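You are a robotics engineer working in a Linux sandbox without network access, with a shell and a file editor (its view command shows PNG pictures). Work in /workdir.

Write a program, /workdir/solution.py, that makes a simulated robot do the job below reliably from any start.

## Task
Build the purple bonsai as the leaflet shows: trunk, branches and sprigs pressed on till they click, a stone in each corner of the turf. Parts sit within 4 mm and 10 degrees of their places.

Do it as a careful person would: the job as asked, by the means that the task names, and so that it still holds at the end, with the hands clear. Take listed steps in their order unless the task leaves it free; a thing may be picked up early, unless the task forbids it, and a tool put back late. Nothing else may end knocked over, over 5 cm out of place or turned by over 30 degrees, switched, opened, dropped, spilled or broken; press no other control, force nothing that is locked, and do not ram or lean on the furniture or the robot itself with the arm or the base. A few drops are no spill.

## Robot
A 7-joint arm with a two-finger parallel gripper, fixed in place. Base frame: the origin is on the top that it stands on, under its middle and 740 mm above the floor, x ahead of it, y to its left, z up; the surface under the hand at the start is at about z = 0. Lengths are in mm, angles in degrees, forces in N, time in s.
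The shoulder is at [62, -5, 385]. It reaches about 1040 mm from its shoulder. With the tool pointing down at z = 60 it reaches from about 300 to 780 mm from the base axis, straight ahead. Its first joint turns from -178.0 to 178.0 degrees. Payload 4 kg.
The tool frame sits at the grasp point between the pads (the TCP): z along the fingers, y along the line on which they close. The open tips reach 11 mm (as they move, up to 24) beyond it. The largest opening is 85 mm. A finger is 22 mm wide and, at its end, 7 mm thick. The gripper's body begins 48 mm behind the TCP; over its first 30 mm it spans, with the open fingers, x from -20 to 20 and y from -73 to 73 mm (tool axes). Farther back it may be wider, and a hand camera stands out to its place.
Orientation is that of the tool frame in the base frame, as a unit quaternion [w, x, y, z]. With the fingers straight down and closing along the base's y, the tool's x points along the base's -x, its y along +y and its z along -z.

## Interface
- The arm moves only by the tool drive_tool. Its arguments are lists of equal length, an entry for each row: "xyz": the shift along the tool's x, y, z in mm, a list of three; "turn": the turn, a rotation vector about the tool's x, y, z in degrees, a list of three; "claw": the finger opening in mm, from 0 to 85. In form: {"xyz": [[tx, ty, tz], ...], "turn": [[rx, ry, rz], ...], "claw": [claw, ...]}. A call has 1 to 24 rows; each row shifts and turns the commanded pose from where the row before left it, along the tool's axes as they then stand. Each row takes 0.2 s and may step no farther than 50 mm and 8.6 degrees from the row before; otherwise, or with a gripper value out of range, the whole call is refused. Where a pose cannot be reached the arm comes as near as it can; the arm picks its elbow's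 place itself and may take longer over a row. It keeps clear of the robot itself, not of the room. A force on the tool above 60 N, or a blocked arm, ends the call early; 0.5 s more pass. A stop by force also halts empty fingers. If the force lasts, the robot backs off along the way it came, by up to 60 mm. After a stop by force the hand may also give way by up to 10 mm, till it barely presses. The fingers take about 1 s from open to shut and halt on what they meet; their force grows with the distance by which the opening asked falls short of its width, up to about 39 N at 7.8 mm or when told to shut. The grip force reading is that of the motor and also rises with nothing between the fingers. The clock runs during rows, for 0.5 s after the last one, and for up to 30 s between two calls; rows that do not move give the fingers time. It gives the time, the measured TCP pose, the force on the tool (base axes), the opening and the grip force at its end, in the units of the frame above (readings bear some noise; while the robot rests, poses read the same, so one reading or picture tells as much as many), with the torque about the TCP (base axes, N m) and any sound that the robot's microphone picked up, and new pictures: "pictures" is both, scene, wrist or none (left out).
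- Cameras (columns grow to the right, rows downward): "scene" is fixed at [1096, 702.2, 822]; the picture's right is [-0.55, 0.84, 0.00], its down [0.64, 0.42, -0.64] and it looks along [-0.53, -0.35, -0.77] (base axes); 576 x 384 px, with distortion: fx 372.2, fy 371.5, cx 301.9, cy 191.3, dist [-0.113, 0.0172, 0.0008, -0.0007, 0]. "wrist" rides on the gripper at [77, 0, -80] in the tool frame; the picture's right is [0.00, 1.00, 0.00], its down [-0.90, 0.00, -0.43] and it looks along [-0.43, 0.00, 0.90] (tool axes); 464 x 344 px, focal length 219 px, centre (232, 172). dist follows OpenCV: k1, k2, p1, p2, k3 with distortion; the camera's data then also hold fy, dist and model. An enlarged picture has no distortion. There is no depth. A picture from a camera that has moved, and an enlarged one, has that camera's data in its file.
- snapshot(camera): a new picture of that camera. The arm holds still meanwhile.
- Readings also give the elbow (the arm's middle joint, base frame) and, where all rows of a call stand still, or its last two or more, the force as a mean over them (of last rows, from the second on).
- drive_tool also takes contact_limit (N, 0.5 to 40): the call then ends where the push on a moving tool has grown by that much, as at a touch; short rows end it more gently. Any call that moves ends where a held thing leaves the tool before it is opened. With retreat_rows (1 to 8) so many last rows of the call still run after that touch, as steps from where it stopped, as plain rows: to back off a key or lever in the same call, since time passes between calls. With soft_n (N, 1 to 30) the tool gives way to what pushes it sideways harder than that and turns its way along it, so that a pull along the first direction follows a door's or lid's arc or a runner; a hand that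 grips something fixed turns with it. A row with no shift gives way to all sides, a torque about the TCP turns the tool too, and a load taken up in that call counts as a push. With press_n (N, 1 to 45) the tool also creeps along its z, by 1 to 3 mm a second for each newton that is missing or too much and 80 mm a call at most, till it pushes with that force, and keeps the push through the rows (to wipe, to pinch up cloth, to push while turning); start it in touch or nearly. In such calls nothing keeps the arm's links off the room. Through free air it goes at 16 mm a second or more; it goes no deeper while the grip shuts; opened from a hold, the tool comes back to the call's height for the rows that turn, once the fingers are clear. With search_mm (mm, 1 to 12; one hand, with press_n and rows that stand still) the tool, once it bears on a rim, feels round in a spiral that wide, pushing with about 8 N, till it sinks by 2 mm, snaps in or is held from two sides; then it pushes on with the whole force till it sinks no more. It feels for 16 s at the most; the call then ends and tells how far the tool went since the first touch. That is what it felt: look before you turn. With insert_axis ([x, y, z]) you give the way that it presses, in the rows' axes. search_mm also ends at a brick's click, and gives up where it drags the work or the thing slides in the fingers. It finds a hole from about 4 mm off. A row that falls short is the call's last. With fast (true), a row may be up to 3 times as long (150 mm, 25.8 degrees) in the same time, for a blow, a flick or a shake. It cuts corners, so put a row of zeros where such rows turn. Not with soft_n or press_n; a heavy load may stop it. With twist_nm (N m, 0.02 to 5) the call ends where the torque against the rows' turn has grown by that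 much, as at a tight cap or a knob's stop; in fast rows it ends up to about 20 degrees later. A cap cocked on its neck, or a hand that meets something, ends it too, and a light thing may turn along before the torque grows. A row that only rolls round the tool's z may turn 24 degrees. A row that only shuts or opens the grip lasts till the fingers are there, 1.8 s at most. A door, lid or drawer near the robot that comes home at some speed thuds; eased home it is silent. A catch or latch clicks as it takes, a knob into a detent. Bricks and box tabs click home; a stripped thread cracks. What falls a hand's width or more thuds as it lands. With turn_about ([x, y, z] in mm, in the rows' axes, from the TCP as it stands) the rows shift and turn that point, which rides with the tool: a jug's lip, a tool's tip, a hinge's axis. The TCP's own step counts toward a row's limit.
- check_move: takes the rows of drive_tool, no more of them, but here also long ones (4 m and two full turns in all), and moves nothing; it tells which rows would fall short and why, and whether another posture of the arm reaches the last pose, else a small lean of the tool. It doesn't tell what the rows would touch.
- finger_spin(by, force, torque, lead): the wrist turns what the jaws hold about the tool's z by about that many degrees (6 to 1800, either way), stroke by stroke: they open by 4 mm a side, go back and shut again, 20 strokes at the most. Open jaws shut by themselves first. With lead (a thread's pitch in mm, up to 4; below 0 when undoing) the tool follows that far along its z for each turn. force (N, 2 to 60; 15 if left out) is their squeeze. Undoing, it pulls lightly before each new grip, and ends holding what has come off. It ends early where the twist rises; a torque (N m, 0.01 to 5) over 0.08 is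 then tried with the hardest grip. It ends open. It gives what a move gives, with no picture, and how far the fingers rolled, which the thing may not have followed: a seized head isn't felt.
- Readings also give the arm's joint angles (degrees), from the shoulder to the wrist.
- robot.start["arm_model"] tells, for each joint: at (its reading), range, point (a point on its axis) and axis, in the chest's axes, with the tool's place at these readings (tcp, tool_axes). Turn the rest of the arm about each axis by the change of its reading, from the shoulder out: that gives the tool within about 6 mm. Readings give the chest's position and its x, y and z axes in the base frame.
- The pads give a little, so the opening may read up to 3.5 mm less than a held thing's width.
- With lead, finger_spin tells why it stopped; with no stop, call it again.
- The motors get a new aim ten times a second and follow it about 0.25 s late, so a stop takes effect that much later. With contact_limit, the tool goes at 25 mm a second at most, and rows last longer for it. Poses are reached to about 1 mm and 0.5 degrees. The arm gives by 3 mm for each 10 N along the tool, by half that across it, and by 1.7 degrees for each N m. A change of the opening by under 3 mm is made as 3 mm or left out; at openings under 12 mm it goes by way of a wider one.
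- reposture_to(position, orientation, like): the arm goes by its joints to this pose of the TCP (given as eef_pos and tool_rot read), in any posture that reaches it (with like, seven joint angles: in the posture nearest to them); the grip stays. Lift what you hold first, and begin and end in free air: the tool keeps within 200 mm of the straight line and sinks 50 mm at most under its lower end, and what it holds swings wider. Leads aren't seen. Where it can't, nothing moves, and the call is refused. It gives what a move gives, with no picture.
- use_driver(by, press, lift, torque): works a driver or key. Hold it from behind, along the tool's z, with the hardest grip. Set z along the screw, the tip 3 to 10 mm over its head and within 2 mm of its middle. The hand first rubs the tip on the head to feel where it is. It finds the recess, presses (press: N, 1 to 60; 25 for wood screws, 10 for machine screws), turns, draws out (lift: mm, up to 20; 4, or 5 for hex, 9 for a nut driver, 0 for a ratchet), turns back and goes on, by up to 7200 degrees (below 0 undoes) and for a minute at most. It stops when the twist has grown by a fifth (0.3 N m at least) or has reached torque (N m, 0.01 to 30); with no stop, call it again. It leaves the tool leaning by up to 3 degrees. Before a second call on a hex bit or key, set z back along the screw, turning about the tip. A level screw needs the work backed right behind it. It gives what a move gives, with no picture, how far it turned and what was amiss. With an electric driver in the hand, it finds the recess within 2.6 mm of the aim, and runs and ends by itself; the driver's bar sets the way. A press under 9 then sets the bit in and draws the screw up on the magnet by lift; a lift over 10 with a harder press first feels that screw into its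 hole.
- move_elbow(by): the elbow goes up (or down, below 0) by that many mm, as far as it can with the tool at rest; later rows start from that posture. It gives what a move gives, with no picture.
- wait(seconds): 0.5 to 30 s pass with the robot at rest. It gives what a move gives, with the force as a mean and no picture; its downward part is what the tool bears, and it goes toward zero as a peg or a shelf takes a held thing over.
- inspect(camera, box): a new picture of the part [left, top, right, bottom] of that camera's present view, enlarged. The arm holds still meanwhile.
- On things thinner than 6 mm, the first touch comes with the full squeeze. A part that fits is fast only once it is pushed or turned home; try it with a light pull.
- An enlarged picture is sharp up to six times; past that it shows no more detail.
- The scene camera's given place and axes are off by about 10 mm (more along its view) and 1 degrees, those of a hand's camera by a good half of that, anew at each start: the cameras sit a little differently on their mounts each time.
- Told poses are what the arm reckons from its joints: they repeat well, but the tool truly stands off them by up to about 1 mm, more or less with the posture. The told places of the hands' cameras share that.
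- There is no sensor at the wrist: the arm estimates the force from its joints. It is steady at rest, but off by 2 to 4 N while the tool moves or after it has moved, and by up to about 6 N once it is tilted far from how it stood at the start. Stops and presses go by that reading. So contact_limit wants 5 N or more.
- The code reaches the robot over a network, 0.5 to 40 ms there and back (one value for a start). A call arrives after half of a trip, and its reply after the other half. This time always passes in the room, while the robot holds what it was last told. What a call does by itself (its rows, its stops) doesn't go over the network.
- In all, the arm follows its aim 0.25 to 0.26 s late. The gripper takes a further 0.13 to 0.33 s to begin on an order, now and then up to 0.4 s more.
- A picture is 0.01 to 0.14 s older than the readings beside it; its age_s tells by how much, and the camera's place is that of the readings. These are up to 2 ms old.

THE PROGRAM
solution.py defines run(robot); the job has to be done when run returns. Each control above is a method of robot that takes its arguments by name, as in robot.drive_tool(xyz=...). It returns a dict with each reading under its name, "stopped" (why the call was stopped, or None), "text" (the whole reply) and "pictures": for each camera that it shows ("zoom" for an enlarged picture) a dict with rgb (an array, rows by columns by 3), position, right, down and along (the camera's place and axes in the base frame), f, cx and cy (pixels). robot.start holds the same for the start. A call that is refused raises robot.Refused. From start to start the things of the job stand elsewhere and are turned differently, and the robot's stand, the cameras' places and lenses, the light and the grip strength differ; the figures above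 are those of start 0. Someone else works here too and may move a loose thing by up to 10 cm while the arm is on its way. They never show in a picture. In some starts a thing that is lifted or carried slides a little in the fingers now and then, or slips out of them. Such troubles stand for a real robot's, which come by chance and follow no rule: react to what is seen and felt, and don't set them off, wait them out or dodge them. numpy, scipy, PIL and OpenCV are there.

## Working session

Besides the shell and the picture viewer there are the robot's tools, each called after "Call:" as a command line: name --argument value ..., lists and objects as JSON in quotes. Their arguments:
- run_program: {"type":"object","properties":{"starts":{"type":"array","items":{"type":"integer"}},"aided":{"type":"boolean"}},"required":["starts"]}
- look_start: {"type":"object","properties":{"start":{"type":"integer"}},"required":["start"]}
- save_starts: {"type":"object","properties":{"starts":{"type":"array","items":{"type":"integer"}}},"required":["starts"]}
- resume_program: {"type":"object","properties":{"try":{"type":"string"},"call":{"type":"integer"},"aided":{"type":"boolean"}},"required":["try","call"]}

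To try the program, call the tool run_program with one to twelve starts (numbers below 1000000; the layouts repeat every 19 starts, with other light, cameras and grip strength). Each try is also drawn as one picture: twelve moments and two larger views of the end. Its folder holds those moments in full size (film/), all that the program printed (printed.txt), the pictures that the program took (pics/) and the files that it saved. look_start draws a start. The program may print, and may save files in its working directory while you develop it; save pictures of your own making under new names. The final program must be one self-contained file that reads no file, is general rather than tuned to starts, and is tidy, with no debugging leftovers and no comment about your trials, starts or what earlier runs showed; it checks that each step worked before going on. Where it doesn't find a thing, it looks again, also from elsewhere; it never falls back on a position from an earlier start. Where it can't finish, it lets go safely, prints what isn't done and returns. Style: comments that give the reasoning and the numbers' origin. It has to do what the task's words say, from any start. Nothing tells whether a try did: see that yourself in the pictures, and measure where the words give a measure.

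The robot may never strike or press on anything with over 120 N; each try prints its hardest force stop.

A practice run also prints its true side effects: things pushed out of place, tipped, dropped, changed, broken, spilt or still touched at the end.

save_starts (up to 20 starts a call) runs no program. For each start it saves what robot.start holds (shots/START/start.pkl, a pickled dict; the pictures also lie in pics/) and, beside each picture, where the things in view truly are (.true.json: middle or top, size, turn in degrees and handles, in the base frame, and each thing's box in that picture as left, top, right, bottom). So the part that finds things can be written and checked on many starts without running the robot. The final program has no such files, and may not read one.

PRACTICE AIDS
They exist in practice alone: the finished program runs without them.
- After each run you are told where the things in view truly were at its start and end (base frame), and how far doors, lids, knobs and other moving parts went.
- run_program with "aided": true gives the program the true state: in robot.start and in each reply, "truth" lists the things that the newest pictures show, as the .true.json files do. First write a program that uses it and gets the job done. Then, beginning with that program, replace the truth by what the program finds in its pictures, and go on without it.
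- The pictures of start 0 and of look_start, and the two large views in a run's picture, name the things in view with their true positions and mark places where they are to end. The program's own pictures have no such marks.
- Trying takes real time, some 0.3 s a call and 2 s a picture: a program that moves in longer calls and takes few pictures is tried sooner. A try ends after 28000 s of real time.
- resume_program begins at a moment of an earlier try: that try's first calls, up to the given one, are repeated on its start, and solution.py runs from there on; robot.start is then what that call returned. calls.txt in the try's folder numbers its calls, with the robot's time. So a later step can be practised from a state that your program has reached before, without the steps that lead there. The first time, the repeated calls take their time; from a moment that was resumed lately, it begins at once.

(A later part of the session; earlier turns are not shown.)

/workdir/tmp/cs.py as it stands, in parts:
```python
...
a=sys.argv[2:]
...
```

View /workdir/tmp/a.png

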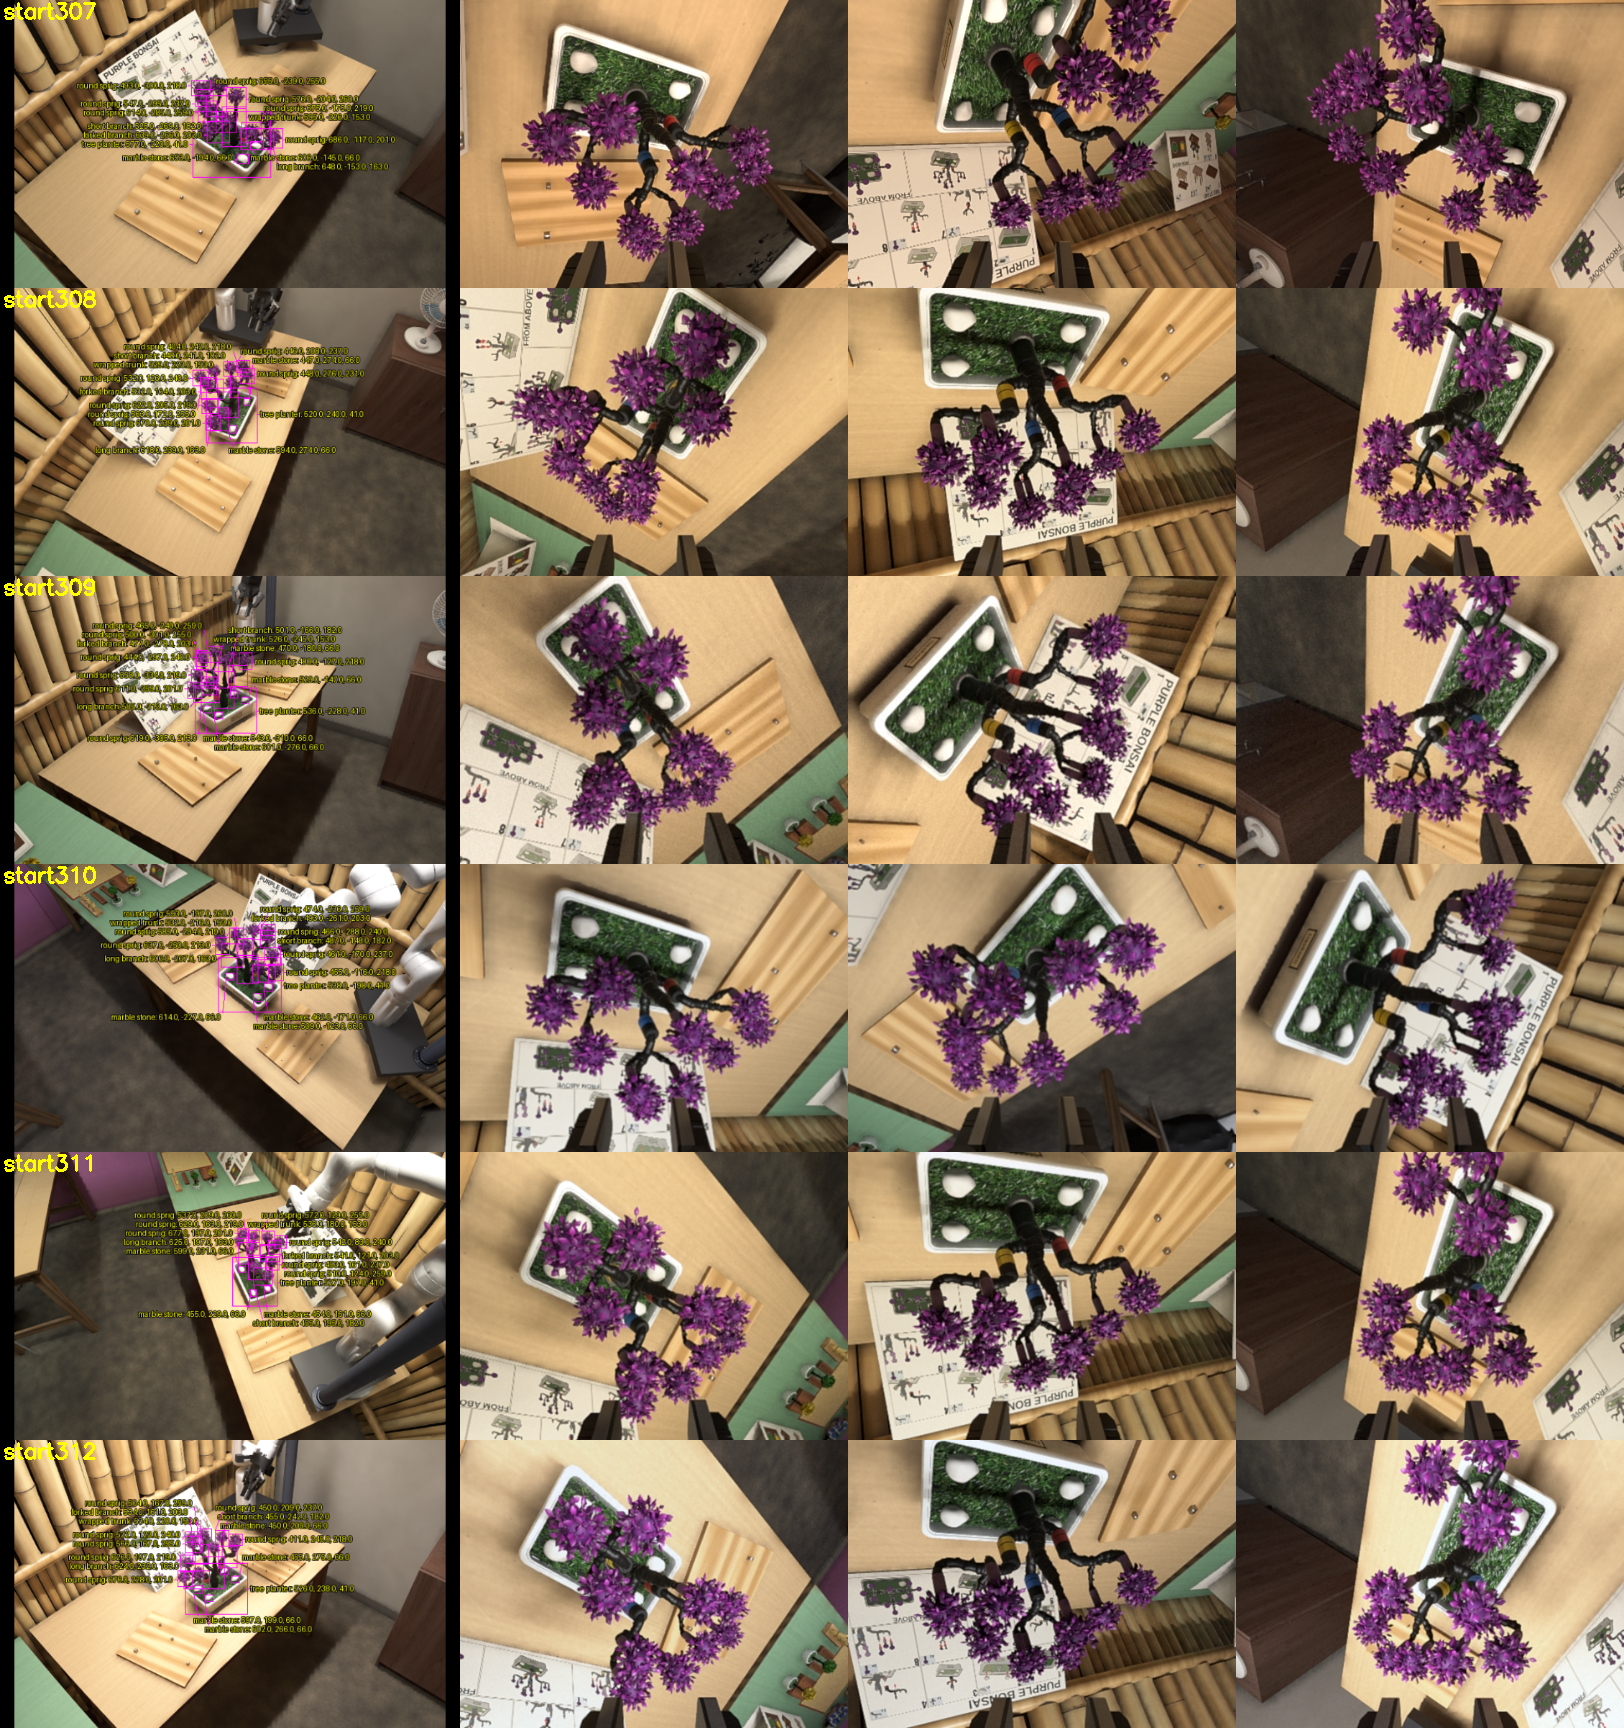

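```bash
cd /workdir && python tmp/lint.py; wc -l solution.py; grep -n -E "DEV|open\(|imwrite|imread|pickle|np\.(load|save)|truth|aided|sleep" solution.py; echo ---; grep -n -i -E "#.*\b(trial|trials|earlier run|in practice|start [0-9]+|runs showed|tries showed)\b" solution.py; echo ---; grep -n "print(" solution.py; grep -n "^import\|^from" solution.py; echo; grep -n -i -E "slip|Lost|Dropped" src/90_job.py src/85_hold.py src/60_arm.py src/80_bench.py | cut -c1-190 | head -50
```

```text
undefined set()
unused {'run'}
unused methods/attrs set()
unknown attrs {'FAR', 'HOMES'}
2847 solution.py
---
---
2842:        print("Stopped:", trouble)
2847:    print("Not done: " + ", ".join(left) if left else "The bonsai is built.")
11:from contextlib import suppress
12:from copy import copy
13:from functools import cached_property, lru_cache
15:import cv2
16:import numpy as np
17:from scipy.sparse.csgraph import dijkstra
18:from scipy.spatial import ConvexHull, cKDTree
19:from scipy.spatial.distance import cdist
20:from scipy.spatial.transform import Rotation

src/90_job.py:126:                raise Trouble(f"the {step.kind.name} has slipped out of the fingers")
src/90_job.py:205:    def slipped_over(self, step):
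src/90_job.py:206:        """Whether the fingers have lost a part over its peg. The arm goes on for a quarter of a second after that."""
src/90_job.py:213:        """Checks whether a part has dropped into its place. If so, a click that no other part accounts for was its own."""
src/90_job.py:314:                if not self.slipped_over(step):
src/85_hold.py:308:            raise Trouble(f"the {held.kind.name} has slipped out of the fingers")
src/85_hold.py:377:            raise Trouble(f"the {held.kind.name} has slipped out of the fingers")
src/85_hold.py:385:        """After a mishap: lays down what is still held, or looks for what has dropped."""
src/85_hold.py:391:            self.stock_in_doubt = False  # the slip is what has stopped the arm
src/80_bench.py:69:        None. What is carried keeps off the table's edges if it can, in case it should slip: a part bounces about
src/80_bench.py:264:        """A sprig or one of these branches that has dropped may be caught between the twigs."""
```

```bash
cd /workdir && sed -n '1,400p' src/90_job.py | grep -v "# DEV" | tail -n 215
```

```text
                arm.line(arm.tool, 2)
                return True
        return False

    def sits(self, step):
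        """Whether the held part, which has not clicked, is on its peg. The hand sinks just as far if a branch tips in
        the fingers, or if a sprig slides down beside its pin and leaves the green bare."""
        arm, held, seat = self.arm, self.held, self.planter.pose @ step.seat
        if step.kind is SPRIG:
            pin = apply(seat, np.outer((5, 7, 9), UP))
            shown = [arm.look(pin[1], 30, camera).probe("green", pin, 2.5).mean() for camera in ("wrist", "scene")]
            return max(shown) < 0.2
        found = find_in_hand(held, arm.look(apply(arm.tool, held.middle), held.kind.reach + 12), arm.opening)
        return not found or np.all(np.less(gap(arm.tool @ held.pose, seat), (step.depth - 3, 12)))

    def approach(self, step, costs):
        """Carries the held part over its place, and returns which of the step's ways it is to be left in."""
        self.watch_planter()
        for _ in range(2):  # a part that has slid in the fingers on the way wants another pose of the hand
            before = self.held.pose
            way = self.bring(self.planter.pose @ step.seat @ step.ways, costs, step.kind is SPRIG)
            self.measure_held(rough=step.kind is SPRIG)  # it was seen after the pick, and touch can make up for a little
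            if np.all(np.less(gap(before, self.held.pose), (4, 6))):
                break
        return step.ways[way]

    def put(self, step):
        """Leaves the held part in its place. If a sprig will not go on, the hand comes from another side, where the
        cameras err otherwise. With no click, it is let go only where they can see that it is on."""
        arm, costs = self.arm, 2 * step.ways[:, 2, 3]
        for tries in range(3):
            way = self.approach(step, costs)
            home, guess = self.line_up(step, step.seat @ way)
            if step.kind is STONE:
                arm.aim = arm.tool
                arm.line(shifted(home, -0.8 * UP), 2, contact_limit=10)  # let go in the air, it spins
                break
            blind = self.blindness(home[None], arm.joints[None], self.planter.pose @ step.seat, self.obstacles())[0] > 2
            if self.enter(step, home, guess, wary=tries == 0 or blind):
                break
            arm.line(shifted(arm.aim, (home[2, 3] + LIFT - arm.aim[2, 3]) * UP), 4)
            self.measure_held(rough=step.kind is SPRIG)
            costs = costs + 5 * short_of(angle_between(step.ways[:, :3, 0], way[:3, 0]), 60)
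        else:
            raise Trouble(f"the {step.name} does not go on")
        self.let_go(upward=step.kind is SPRIG)
        self.built.append(step)

    def slipped_over(self, step):
        """Whether the fingers have lost a part over its peg. The arm goes on for a quarter of a second after that."""
        if self.held is None or step.kind is STONE or self.holding():
            return False
        off = (self.arm.tool @ self.held.pose - self.planter.pose @ step.seat)[:3, 3]
        return norm(off[:2]) < 35 and off[2] < 2 * LIFT

    def claim(self, step):
        """Checks whether a part has dropped into its place. If so, a click that no other part accounts for was its own."""
        self.built.append(step)
        self.check(step)
        step.fast = self.arm.clicks > sum(other.fast for other in self.built if other.kind is not STONE)

    def restock(self, step):
        """Finds all the parts anew. One that is missing, or is found at this step's peg, may sit on it already."""
        self.survey()
        seated = Part(step.kind, self.planter.pose @ step.seat)
        if step.kind is not STONE:
            self.loose = [part for part in self.loose if part.kind is not step.kind or not part.is_at(seated)]
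            if self.count(step.kind) < KIT[step.kind]:
                self.claim(step)

    def press_from_above(self, step):
        """The pads slide on a smooth part from about 20 N on. Fingertips that stand on it need no friction."""
        arm, presses, clicks = self.arm, step.kind.presses, self.arm.clicks
        width, obstacles = presses["width"][0], self.obstacles()
        opening = width + 8 * (width > 0)
        tools = shifted(self.planter.pose @ step.seat @ presses["tool"], 5 * UP)
        cost, q = rate_grips(self.kin, obstacles, tools, np.full(len(tools), opening), 0, arm.joints, 0)
        cost += presses["cost"]
        arm.grip(opening)
        k = self.travel(q, way_back(tools), cost, obstacles)
        if k is None:
            raise Trouble(f"the {step.name} cannot be reached from above")
        arm.glide(tools[k] @ pose([0, 0, -15]), 12)
        arm.line(tools[k], 3, contact_limit=10)
        if width:  # shut any sooner or any farther, the fingers would ride up on a limb and tilt it
            arm.grip(width + 3)
            arm.push(8)
            arm.grip(width - 1 if width > 12 else 0)
        arm.press((8, 14, 20, 27, 35, 45), clicks, arm.tool[2, 3] - 12)
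        step.fast = arm.clicks > clicks
        arm.grip(opening)
        arm.line(way_back(arm.aim), 18)

    def check(self, step, limits=(3.2, 7)):
        """Measures a part against the planter: a stone to see that it is in its place, a trunk or a branch because
        its turn matters for the parts that go on it. What is not there counts as loose again. Of the 4 mm and
        10 degrees that are allowed, the limits keep some for the error of measuring (0.6 mm and 1.2 degrees)."""
        kind, views = step.kind, []
        # From over 50 degrees up, a sprig's crown hides its stem.
        aim, elevations = (10 * UP, (40, 30, 20)) if kind is SPRIG else (kind.middle, (88, 70, 55))
        middle = apply(self.planter.pose @ step.seat, aim)
        play = (3, 3, 0.3, 0.5, 0.5, 8) if kind is STONE else (0.6, 0.6, 0.6, 0.7, 0.7, 2) if step.fast else (1, 1, 4, 2, 2, 2)
        for count in range(4):
            self.vantage(middle, 250, views, elevations, steep=kind is STONE and not views)
            views.append(self.arm.look(middle, kind.reach + 55))
            if count:
                part = Part(kind, self.planter.pose @ step.seat, play)
                self.built.remove(step)
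                part.pivot, base = np.zeros(3), self.assembly((2, 2, 0.3, 0.05, 0.05, 1))
                part.views = self.screened(views, pot=False)
                self.built.append(step)
                fit([part, base], views, (6, 4, 3, 2, 1.2, 0.8, 0.6))
                seen = inv(base.pose) @ part.pose
                if base.match < 0.3:
                    self.follow_planter(views)
                elif part.match > 0.4:
                    break
        if not step.fast:  # till it is pressed, it may stand some way up its peg
            seen = shifted(seen, -np.clip((seen - step.seat)[2, 3], 0, step.depth / 2) * UP)
        placed = np.all(np.less(gap(seen, step.seat), limits if kind is STONE else (3.2, 6.5)))
        shown = presence(part, part.views)
        if placed and part.match > max(0.37 - 0.4 * shown, 0.2):  # amid the tree, one of the two signs may be weak
            if step.fast and kind in BLACK_KINDS:
                step.measured = seen
                if base.match > 0.45:
                    self.planter.pose = base.pose
                    self.tune_scene()
        elif kind is STONE or not step.fast or kind is SPRIG and shown < -0.2:
            self.built.remove(step)
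            step.fast = kind is STONE
            self.loose.append(Part(kind, part.pose))
            raise Trouble(f"the {step.name} is not in its place")

    def review(self):
        """Looks over the whole tree: a falling part may have moved a stone, or the hand may have brushed a sprig off."""
        views = self.look_round(apply(self.planter.pose, [0, 0, 200]), 330, 170, 3, (55, 42, 30))
        self.follow_planter(views)
        for step, part in list(zip(self.built, self.tree())):
            if step.kind is STONE or step.kind is SPRIG and presence(part, views) < 0.3:
                self.attempt(self.check, step, (3.8, 8.5), tries=1)

    def fit_on(self, step):
        """Does what is left to do of a step."""
        if step not in self.built and (self.stock_in_doubt or any(self.count(kind) < self.counted[kind] for kind in KIT)):
            self.restock(step)
        if step not in self.built:
            self.fetch(step)
            try:
                self.put(step)
            except Trouble:
                if not self.slipped_over(step):
                    raise
                self.let_go(upward=step.kind is SPRIG)
                self.claim(step)
        if not step.fast:
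            self.press_from_above(step)
        if step.kind is not SPRIG or not step.fast:
            self.check(step)
        if not step.fast:
            raise Trouble(f"the {step.name} does not click")

    def attempt(self, action, *arguments, tries=6):
        """Tries an action till it works, putting right what goes wrong in between."""
        for _ in range(tries):
            try:
                self.recover()
                return action(*arguments)
            except FAULTS as trouble:
                self.stock_in_doubt |= isinstance(trouble, Blocked)  # something is not where it is thought to be
                self.mishaps += 1
                if self.mishaps >= PATIENCE:
                    raise

    def left(self, steps):
        return [step for step in steps if not (step in self.built and step.fast)]

    def build(self, steps):
        """A step that will not work is tried again in the next round, when the table is clearer. A stone cannot wait
        for that, as the hand does not get at a corner under the tree: the stones are gone through three times first."""
        self.attempt(lambda: self.survey(self.calibrate()), tries=3)
        if not self.counted:
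            raise Trouble("the parts are not to be found")
        stones = [step for step in steps if step.kind is STONE]
        for again in (2 * stones, [], []):
            for step in again + steps:
                if self.left([step]) and (step.mate is None or not self.left([step.mate])):
                    self.attempt(self.fit_on, step)
            self.attempt(self.review, tries=2)
            if not self.left(steps):
                return

    def leave(self):
        """Empties the hand and takes it well away from the tree."""
        try:
            if self.holding():
                self.lay_down()
            self.held = None
            self.vantage(apply(self.planter.pose, [0, 0, 150]), 400)
        except FAULTS:
            if self.holding():  # set it down right here
                self.arm.line(shifted(self.arm.aim, -self.arm.aim[2, 3] * UP), contact_limit=5)
                self.let_go()


def run(robot):
    steps, job = leaflet_steps(), Job(robot)
    try:
        job.build(steps)
    except FAULTS as trouble:
        print("Stopped:", trouble)
    if job.surveyed:
        with suppress(*FAULTS):
            job.leave()
    left = [step.name for step in job.left(steps)]
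    print("Not done: " + ", ".join(left) if left else "The bonsai is built.")
```

```bash
cd /workdir && sed -n '296,312p;370,420p' src/85_hold.py | grep -v "# DEV"; cat tmp/cs.py; for d in runs/063_* runs/064_*; do echo "$d $(tail -n1 $d/calls.txt) pics $(ls $d/pics/*.png | wc -l) $(awk '{print $4}' $d/calls.txt | sort | uniq -c | tr -s ' \n' ' ')"; done
```

```text
        if gain.max() > 10:
            arm.glide(tools[np.argmax(gain)], 15)

    def holding(self):
        """Fingers that are told to shut end at 0 if nothing is between them."""
        self.arm.rest()
        return self.held is not None and self.arm.opening > 2.5

    def measure_held(self, rough=False):
        """Finds out how the part sits in the fingers now. If a rough idea will do, it need not be seen."""
        arm, held = self.arm, self.held
        if not self.holding():
            raise Trouble(f"the {held.kind.name} has slipped out of the fingers")
        view = arm.look(apply(arm.tool, held.middle), held.kind.reach + 12)
        found = find_in_hand(held, view, arm.opening)
        arm, held = self.arm, self.held
        rest = self.bring_to_rest(rests, onward)
        at = rest @ inv(held.pose)
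        for _ in range(3):  # the force reading jumps as the arm sets off, and may stop it in mid air
            if not arm.line(shifted(at, -2 * UP), 3, contact_limit=6) or (arm.tool - at)[2, 3] < 3 or not self.holding():
                break
        if not self.holding():
            raise Trouble(f"the {held.kind.name} has slipped out of the fingers")
        part = Part(held.kind, arm.tool @ held.pose)
        part.failures = held.failures
        self.let_go()
        self.loose.append(part)

    def recover(self):
        """After a mishap: lays down what is still held, or looks for what has dropped."""
        if self.holding():
            self.arm.line(shifted(self.arm.tool, 25 * UP), 4, contact_limit=15)  # it may still be on a peg
            self.lay_down()
        elif self.held is not None:
            fallen, self.held = apply(self.arm.tool, self.held.middle), None
            self.stock_in_doubt = False  # the slip is what has stopped the arm
            self.arm.grip(30)
            self.search(fallen * [1, 1, 0] + 25 * UP, 200)


def upside_down(kind, poses):
    return (kind in BRANCHES.values()) & (poses[..., 2, 2] < -0.3)


def off_axis(tools):
    """How far from the socket's axis grips (in the part's frame) pinch it."""
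    return norm(apply(tools, [0, 0, 15])[..., :2])


def subset(grips, rows):
    return {key: column[rows] for key, column in grips.items()}


def some_best(cost, count):
    """Indices of finite costs: the best, and an even spread of the rest for variety."""
    order = np.argsort(cost)[:np.isfinite(cost).sum()]
    rest = order[count // 2:]
    return np.r_[order[:count // 2], rest[::max(2 * len(rest) // count, 1)]].astype(int)


import sys,glob,cv2,numpy as np,os
R=glob.glob('/workdir/runs/'+sys.argv[1]+'*')[0]
fs=sorted(glob.glob(R+'/pics/*.png'),key=lambda f:int(os.path.basename(f).split('_')[0]))
calls=[l.split() for l in open(R+'/calls.txt') if l[0].isdigit()]
pc=[c for c in calls if c[3] in('inspect','snapshot')]
fs=[f for f in fs if not os.path.basename(f).startswith('000')]
assert len(fs)==len(pc),(len(fs),len(pc))
a=sys.argv[2:]
if a[0]=='t': sel=[k for k,c in enumerate(pc) if float(a[1])<=float(c[1])<=float(a[2])][::int(a[3]) if len(a)>3 else 1]
else: sel=[k for k,c in enumerate(pc) if c[0] in a]
W=int(os.environ.get('W',310)); H=W*3//4; cols=1560//W
tiles=[]
for k in sel:
    im=cv2.resize(cv2.imread(fs[k]),(W,H),interpolation=cv2.INTER_AREA); cv2.putText(im,f'{pc[k][0]} {float(pc[k][1]):.0f}s',(3,15),0,0.5,(0,255,255),2); tiles.append(im)
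cols=min(cols,len(tiles))
while len(tiles)%cols: tiles.append(np.zeros((H,W,3),np.uint8))
cv2.imwrite('/workdir/tmp/a.png',np.vstack([np.hstack(tiles[i:i+cols]) for i in range(0,len(tiles),cols)])); print(len(sel))
runs/063_start301 1288 2148.5 s reposture_to pics 221  368 drive_tool 218 inspect 467 reposture_to 1 snapshot 234 wait 
runs/063_start302 1263 2033.6 s reposture_to pics 217  373 drive_tool 214 inspect 444 reposture_to 1 snapshot 231 wait 
runs/063_start303 1302 2168.4 s reposture_to pics 223  368 drive_tool 220 inspect 475 reposture_to 1 snapshot 238 wait 
runs/063_start305 1339 2261.7 s reposture_to pics 231  372 drive_tool 228 inspect 493 reposture_to 1 snapshot 245 wait 
runs/063_start306 1301 2179.6 s reposture_to pics 227  354 drive_tool 224 inspect 485 reposture_to 1 snapshot 237 wait 
runs/063_start317 1310 2113.5 s reposture_to pics 230  383 drive_tool 227 inspect 452 reposture_to 1 snapshot 247 wait 
runs/064_start307 1366 2140.2 s reposture_to pics 251  374 drive_tool 248 inspect 480 reposture_to 1 snapshot 263 wait 
runs/064_start308 1396 2288.7 s reposture_to pics 249  356 drive_tool 246 inspect 540 reposture_to 1 snapshot 253 wait 
runs/064_start309 1291 2024.6 s reposture_to pics 236  368 drive_tool 233 inspect 447 reposture_to 1 snapshot 242 wait 
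runs/064_start310 1272 2088.8 s reposture_to pics 223  382 drive_tool 220 inspect 439 reposture_to 1 snapshot 230 wait 
runs/064_start311 1301 2074.9 s reposture_to pics 229  361 drive_tool 226 inspect 479 reposture_to 1 snapshot 234 wait 
runs/064_start312 1302 2140.7 s reposture_to pics 222  374 drive_tool 219 inspect 477 reposture_to 1 snapshot 231 wait 
```

```bash
cd /workdir && W=120 python tmp/cs.py 064_start307 t 0 2200 && cp tmp/a.png tmp/b307.png && W=120 python tmp/cs.py 064_start308 t 0 2300 && cp tmp/a.png tmp/b308.png
```

```text
249
247
```

View /workdir/tmp/b307.png

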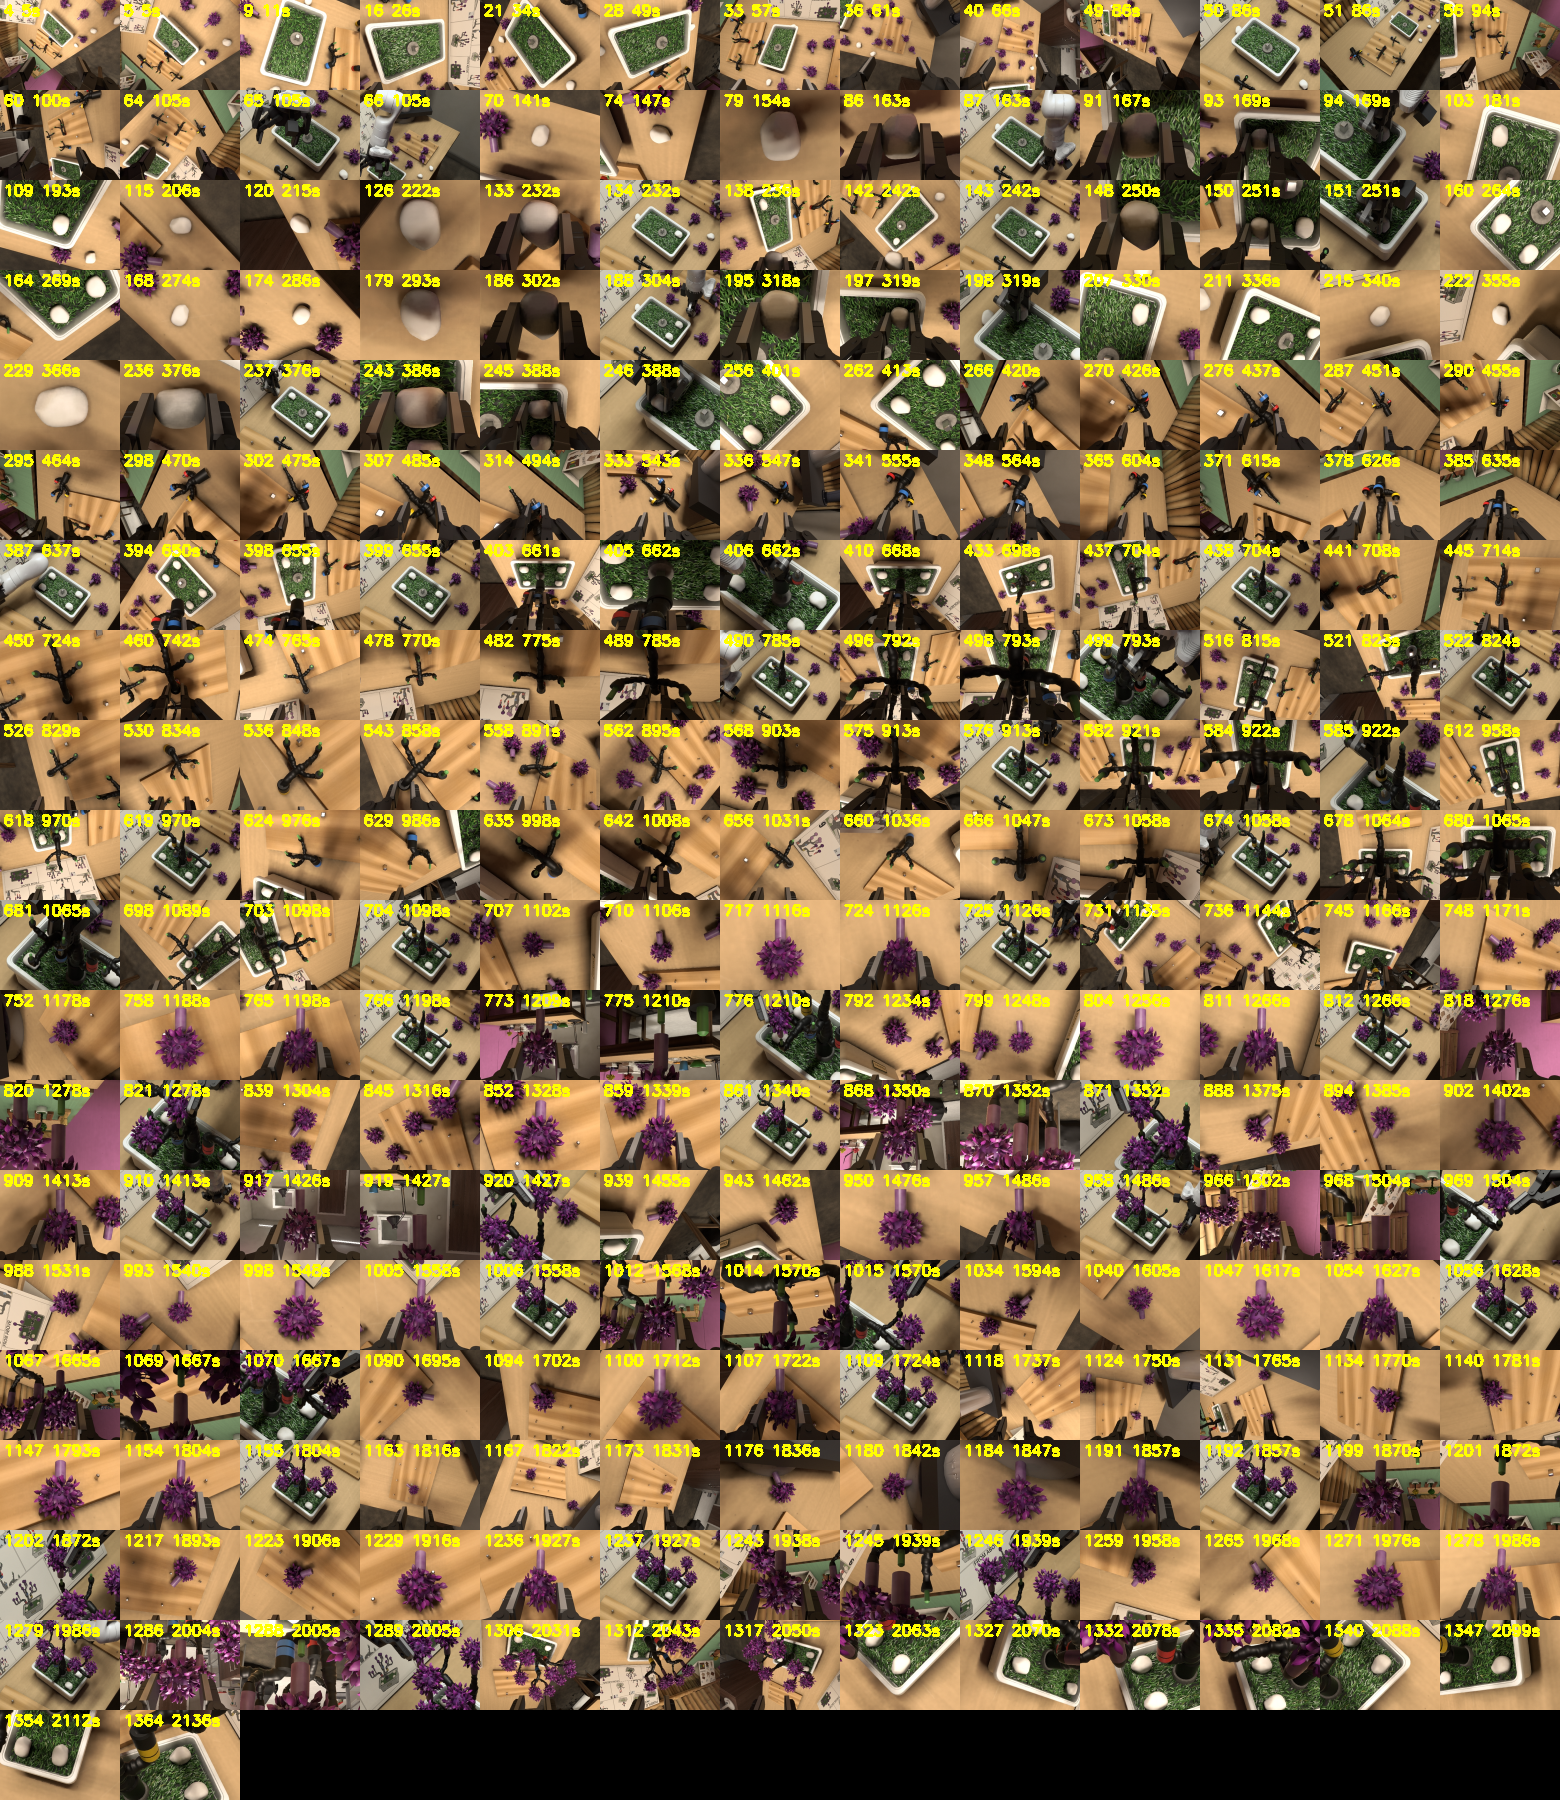

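View /workdir/tmp/b308.png

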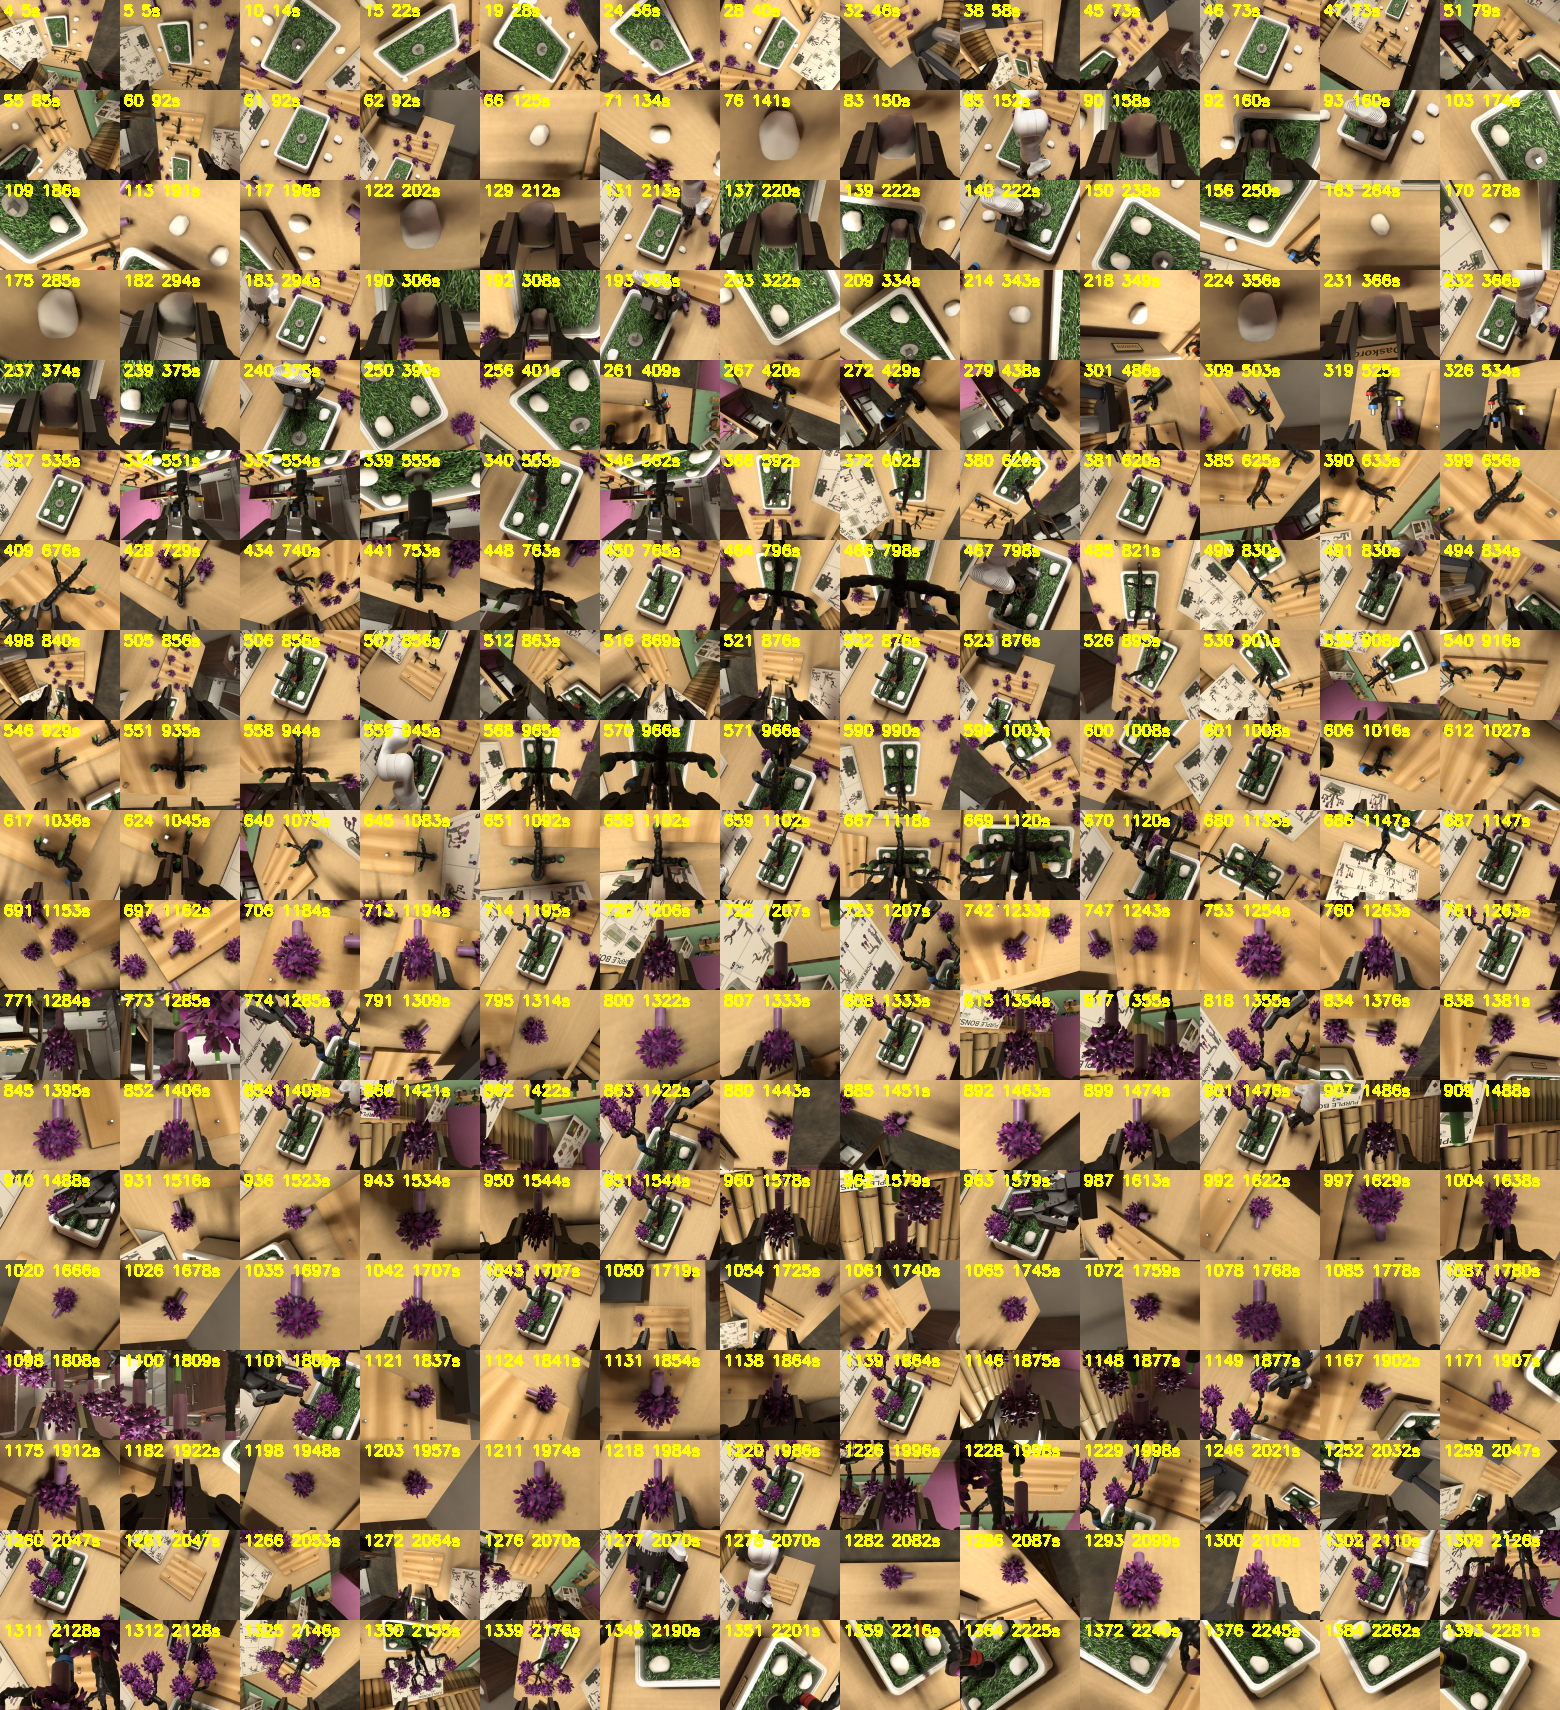

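```bash
cd /workdir && cat > tmp/seq.py <<'E'
import glob,re,sys
for R in sorted(glob.glob('/workdir/runs/06[34]_*')):
    calls=[l.split() for l in open(R+'/calls.txt') if l[0].isdigit()]
    s=''.join({'drive_tool':'d','reposture_to':'r','wait':'w','inspect':'I','snapshot':'S'}[c[3]] for c in calls)
    if R[-3:]=='307':
        for a,b in((720,746),(1104,1132),(1150,1174),(760,800),(270,300)): print(a,s[a:b])
    if R[-3:]=='308': print(s[1038:1062]); print(s[484:500])
    print(R[-3:],[(m.start(),calls[m.start()][1],m.group()) for m in re.finditer(r'rw*dr+wIr+wIr+wIr+wIr+wI',s)])
E
python tmp/seq.py; grep -n -A14 "def rest\|def grip" src/60_arm.py | grep -v "# DEV" | head -60; grep -n -A22 "def search" src/80_bench.py
```

```text
301 []
302 []
303 []
305 [(374, '621.6', 'rwdrwIrrwIrrrwIrwIrrrrwI')]
306 []
317 [(366, '586.7', 'rwdrwIrrwIrrrwIrwIrrrwI')]
720 wdwIIrwdrwIrrrwIrrrrrrrwIr
1104 dwIdIrrrwdrrwIrrrrwIrrrrrwIr
1150 wdwIIrrwdrrwIrrwIrrrrwIr
760 dwdwIIrrrrrwIdIIddwddddddwdwrrwIrrrrrwId
270 drrrwIdddwdwdrrwIrwIrrrwIrwIrr
307 [(725, '1129.2', 'rwdrwIrrrwIrrrrrrrwIrwIrrwI'), (1111, '1731.0', 'rwdrrwIrrrrwIrrrrrwIrwIrrrrwI'), (1156, '1809.7', 'rwdrrwIrrwIrrrrwIrwIrrwI')]
wdwIIrrwdrwIrrwIrrrrrwIr
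IrrrwIIrwIrrwIrr
308 [(1044, '1713.5', 'rwdrwIrrwIrrrrrwIrrwIrrrrrwI')]
309 []
310 [(944, '1545.3', 'rwdrrwIrrwIrrrrrrrwIrwIrrrrrwI')]
311 []
312 []
96:    def grip(self, opening):
97-        opening = float(np.clip(opening, 0, 85))
98-        if opening != self.claw:
99-            self.claw = opening
100-            self.drive([self.aim])
101-
102:    def rest(self):
103-        if not self.settled:
104-            self.call("wait", seconds=0.5)
105-            self.settled = True
106-
107-    def follow(self, route):
108-        """Goes through postures in short hops. On a long one the robot may choose a way of its own, which takes no
109-        account of the room."""
110-        for goal in route:
111-            start = self.joints
112-            hops = int(max(np.abs(goal - start) @ JOINT_WEIGHT / 70, np.abs(goal - start).max() / 45)) + 1
113-            for share in np.arange(1, hops + 1) / hops:
114-                self.hop(start + share * (goal - start))
115-        if gap(self.tool, self.aim)[0] > 10:
116-            self.aim = self.tool
263:    def search_tree(self, branches):
264-        """A sprig or one of these branches that has dropped may be caught between the twigs."""
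265-        DEV["tag"] = "tree"  # DEV
266-        views = self.look_round(apply(self.planter.pose, [0, 0, 170]), 330, 170, 3, (55, 42, 30))
267-        places = apply(self.planter.pose, block(np.arange(-150, 130, 7), np.arange(-80, 140, 7), np.arange(TURF + 33, 260, 33)))
268-        views = [view.behind(self.loose) for view in self.screened(views, pot=False)]
269-        self.loose += [part for part in find_sprigs(views, places)
270-                       if not any(norm(part.middle - other.middle) < 25 for other in self.tree())]
271-        black = [part for level in (TURF + 45, TURF + 90) if branches
272-                 for part in find_black_parts(branches, views, level, lambda points: self.in_planter(points, 60))]
273-        self.loose += share_out([part for part in black if part.match > 0.45 and not any(overlap(part, other) for other in self.tree())])
274-        log("tree", [(p.kind.name[:5], *p.middle.round().astype(int).tolist()) for p in self.loose if p.middle[2] > 100])  # DEV
275-
276-    def places(self, middle, radius):
277-        """A fine grid of points on the table, the boards and the turf, and which of them are in the planter."""
278-        places = around(middle * [1, 1, 0], radius, 7)
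279-        on_leaflet, in_planter = apply(inv(self.leaflet), places), np.abs(apply(inv(self.planter.pose), places))
280-        inside = np.all(in_planter < [100, 55, 9], 1)
281-        free = inside | np.any(in_planter > [112, 67, 9], 1)
282-        free &= (self.to_edge(places) > -12) & (norm(places - middle * [1, 1, 0]) < radius)
283-        free &= (np.abs(on_leaflet[:, 0]) > 212) | (on_leaflet[:, 1] < -5)
284-        for board in self.boards:
285-            places[np.all(np.abs(apply(inv(board.pose), places)) <= board.kind.core[-1], 1), 2] = BOARD_TOP
```

```bash
cd /workdir && cat > tmp/seq.py <<'E'
import glob,re,os,cv2,numpy as np
rows=[]
for R in sorted(glob.glob('/workdir/runs/06[34]_*')):
    calls=[l.split() for l in open(R+'/calls.txt') if l[0].isdigit()]
    s=''.join({'drive_tool':'d','reposture_to':'r','wait':'w','inspect':'I','snapshot':'S'}[c[3]] for c in calls)
    fs=sorted(glob.glob(R+'/pics/*.png'),key=lambda f:int(os.path.basename(f).split('_')[0]))
    fs=[f for f in fs if not os.path.basename(f).startswith('000')]
    pc=[i for i,c in enumerate(s) if c in 'IS']
    hits=[m.start() for m in re.finditer(r'rw+dr',s)]
    print(R[-3:],[calls[h][1] for h in hits],'| five looks in a row after a move of the fingers:',[calls[m.start()][1] for m in re.finditer(r'd(r+wI){5,}',s)])
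    for h in hits:
        k=int(np.searchsorted(pc,h)); t=[]
        for j in range(k-3,k+8):
            im=cv2.resize(cv2.imread(fs[j]),(144,108),interpolation=cv2.INTER_AREA); cv2.putText(im,f'{R[-3:]} {float(calls[pc[j]][1]):.0f}',(2,12),0,0.42,(0,255,255),1); t.append(im)
        rows.append(np.hstack(t))
cv2.imwrite('/workdir/tmp/a.png',np.vstack(rows)); print(len(rows))
E
python tmp/seq.py
```

```text
301 [] | five looks in a row after a move of the fingers: []
302 [] | five looks in a row after a move of the fingers: ['839.6']
303 [] | five looks in a row after a move of the fingers: []
305 ['621.6'] | five looks in a row after a move of the fingers: ['623.9']
306 [] | five looks in a row after a move of the fingers: []
317 ['586.7'] | five looks in a row after a move of the fingers: ['589.2']
307 ['1129.2', '1731.0', '1809.7'] | five looks in a row after a move of the fingers: ['446.9', '1131.5', '1733.3', '1812.0']
308 ['1713.5'] | five looks in a row after a move of the fingers: ['1716.0']
309 [] | five looks in a row after a move of the fingers: ['590.3', '650.7']
310 ['1545.3'] | five looks in a row after a move of the fingers: ['1547.8']
311 [] | five looks in a row after a move of the fingers: []
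312 [] | five looks in a row after a move of the fingers: []
7
```

View /workdir/tmp/a.png

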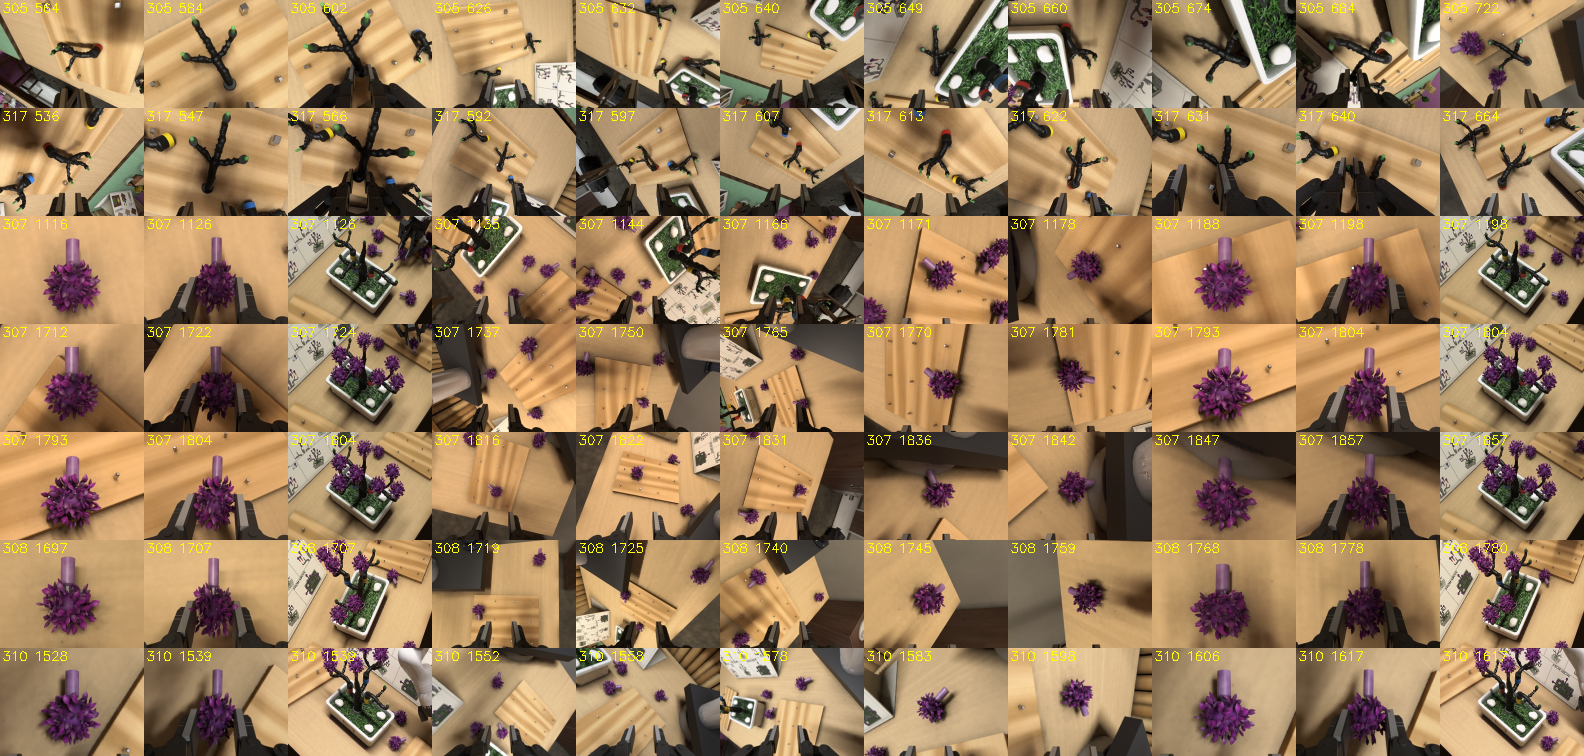

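```bash
cd /workdir && W=170 python tmp/cs.py 063_start302 t 800 900 && cp tmp/a.png tmp/c1.png && W=170 python tmp/cs.py 064_start307 t 415 500 && cp tmp/a.png tmp/c2.png && W=170 python tmp/cs.py 064_start309 t 555 740 && cp tmp/a.png tmp/c3.png && python -c "
import cv2,numpy as np
ims=[cv2.imread(f'/workdir/tmp/c{i}.png') for i in (1,2,3)]
W=max(i.shape[1] for i in ims)
cv2.imwrite('/workdir/tmp/a.png',np.vstack([np.pad(i,((0,14),(0,W-i.shape[1]),(0,0)),constant_values=255) for i in ims]))"; cmp solution.py exp/final_063.py && echo "solution.py unchanged"
```

```text
9
10
18
solution.py unchanged
```

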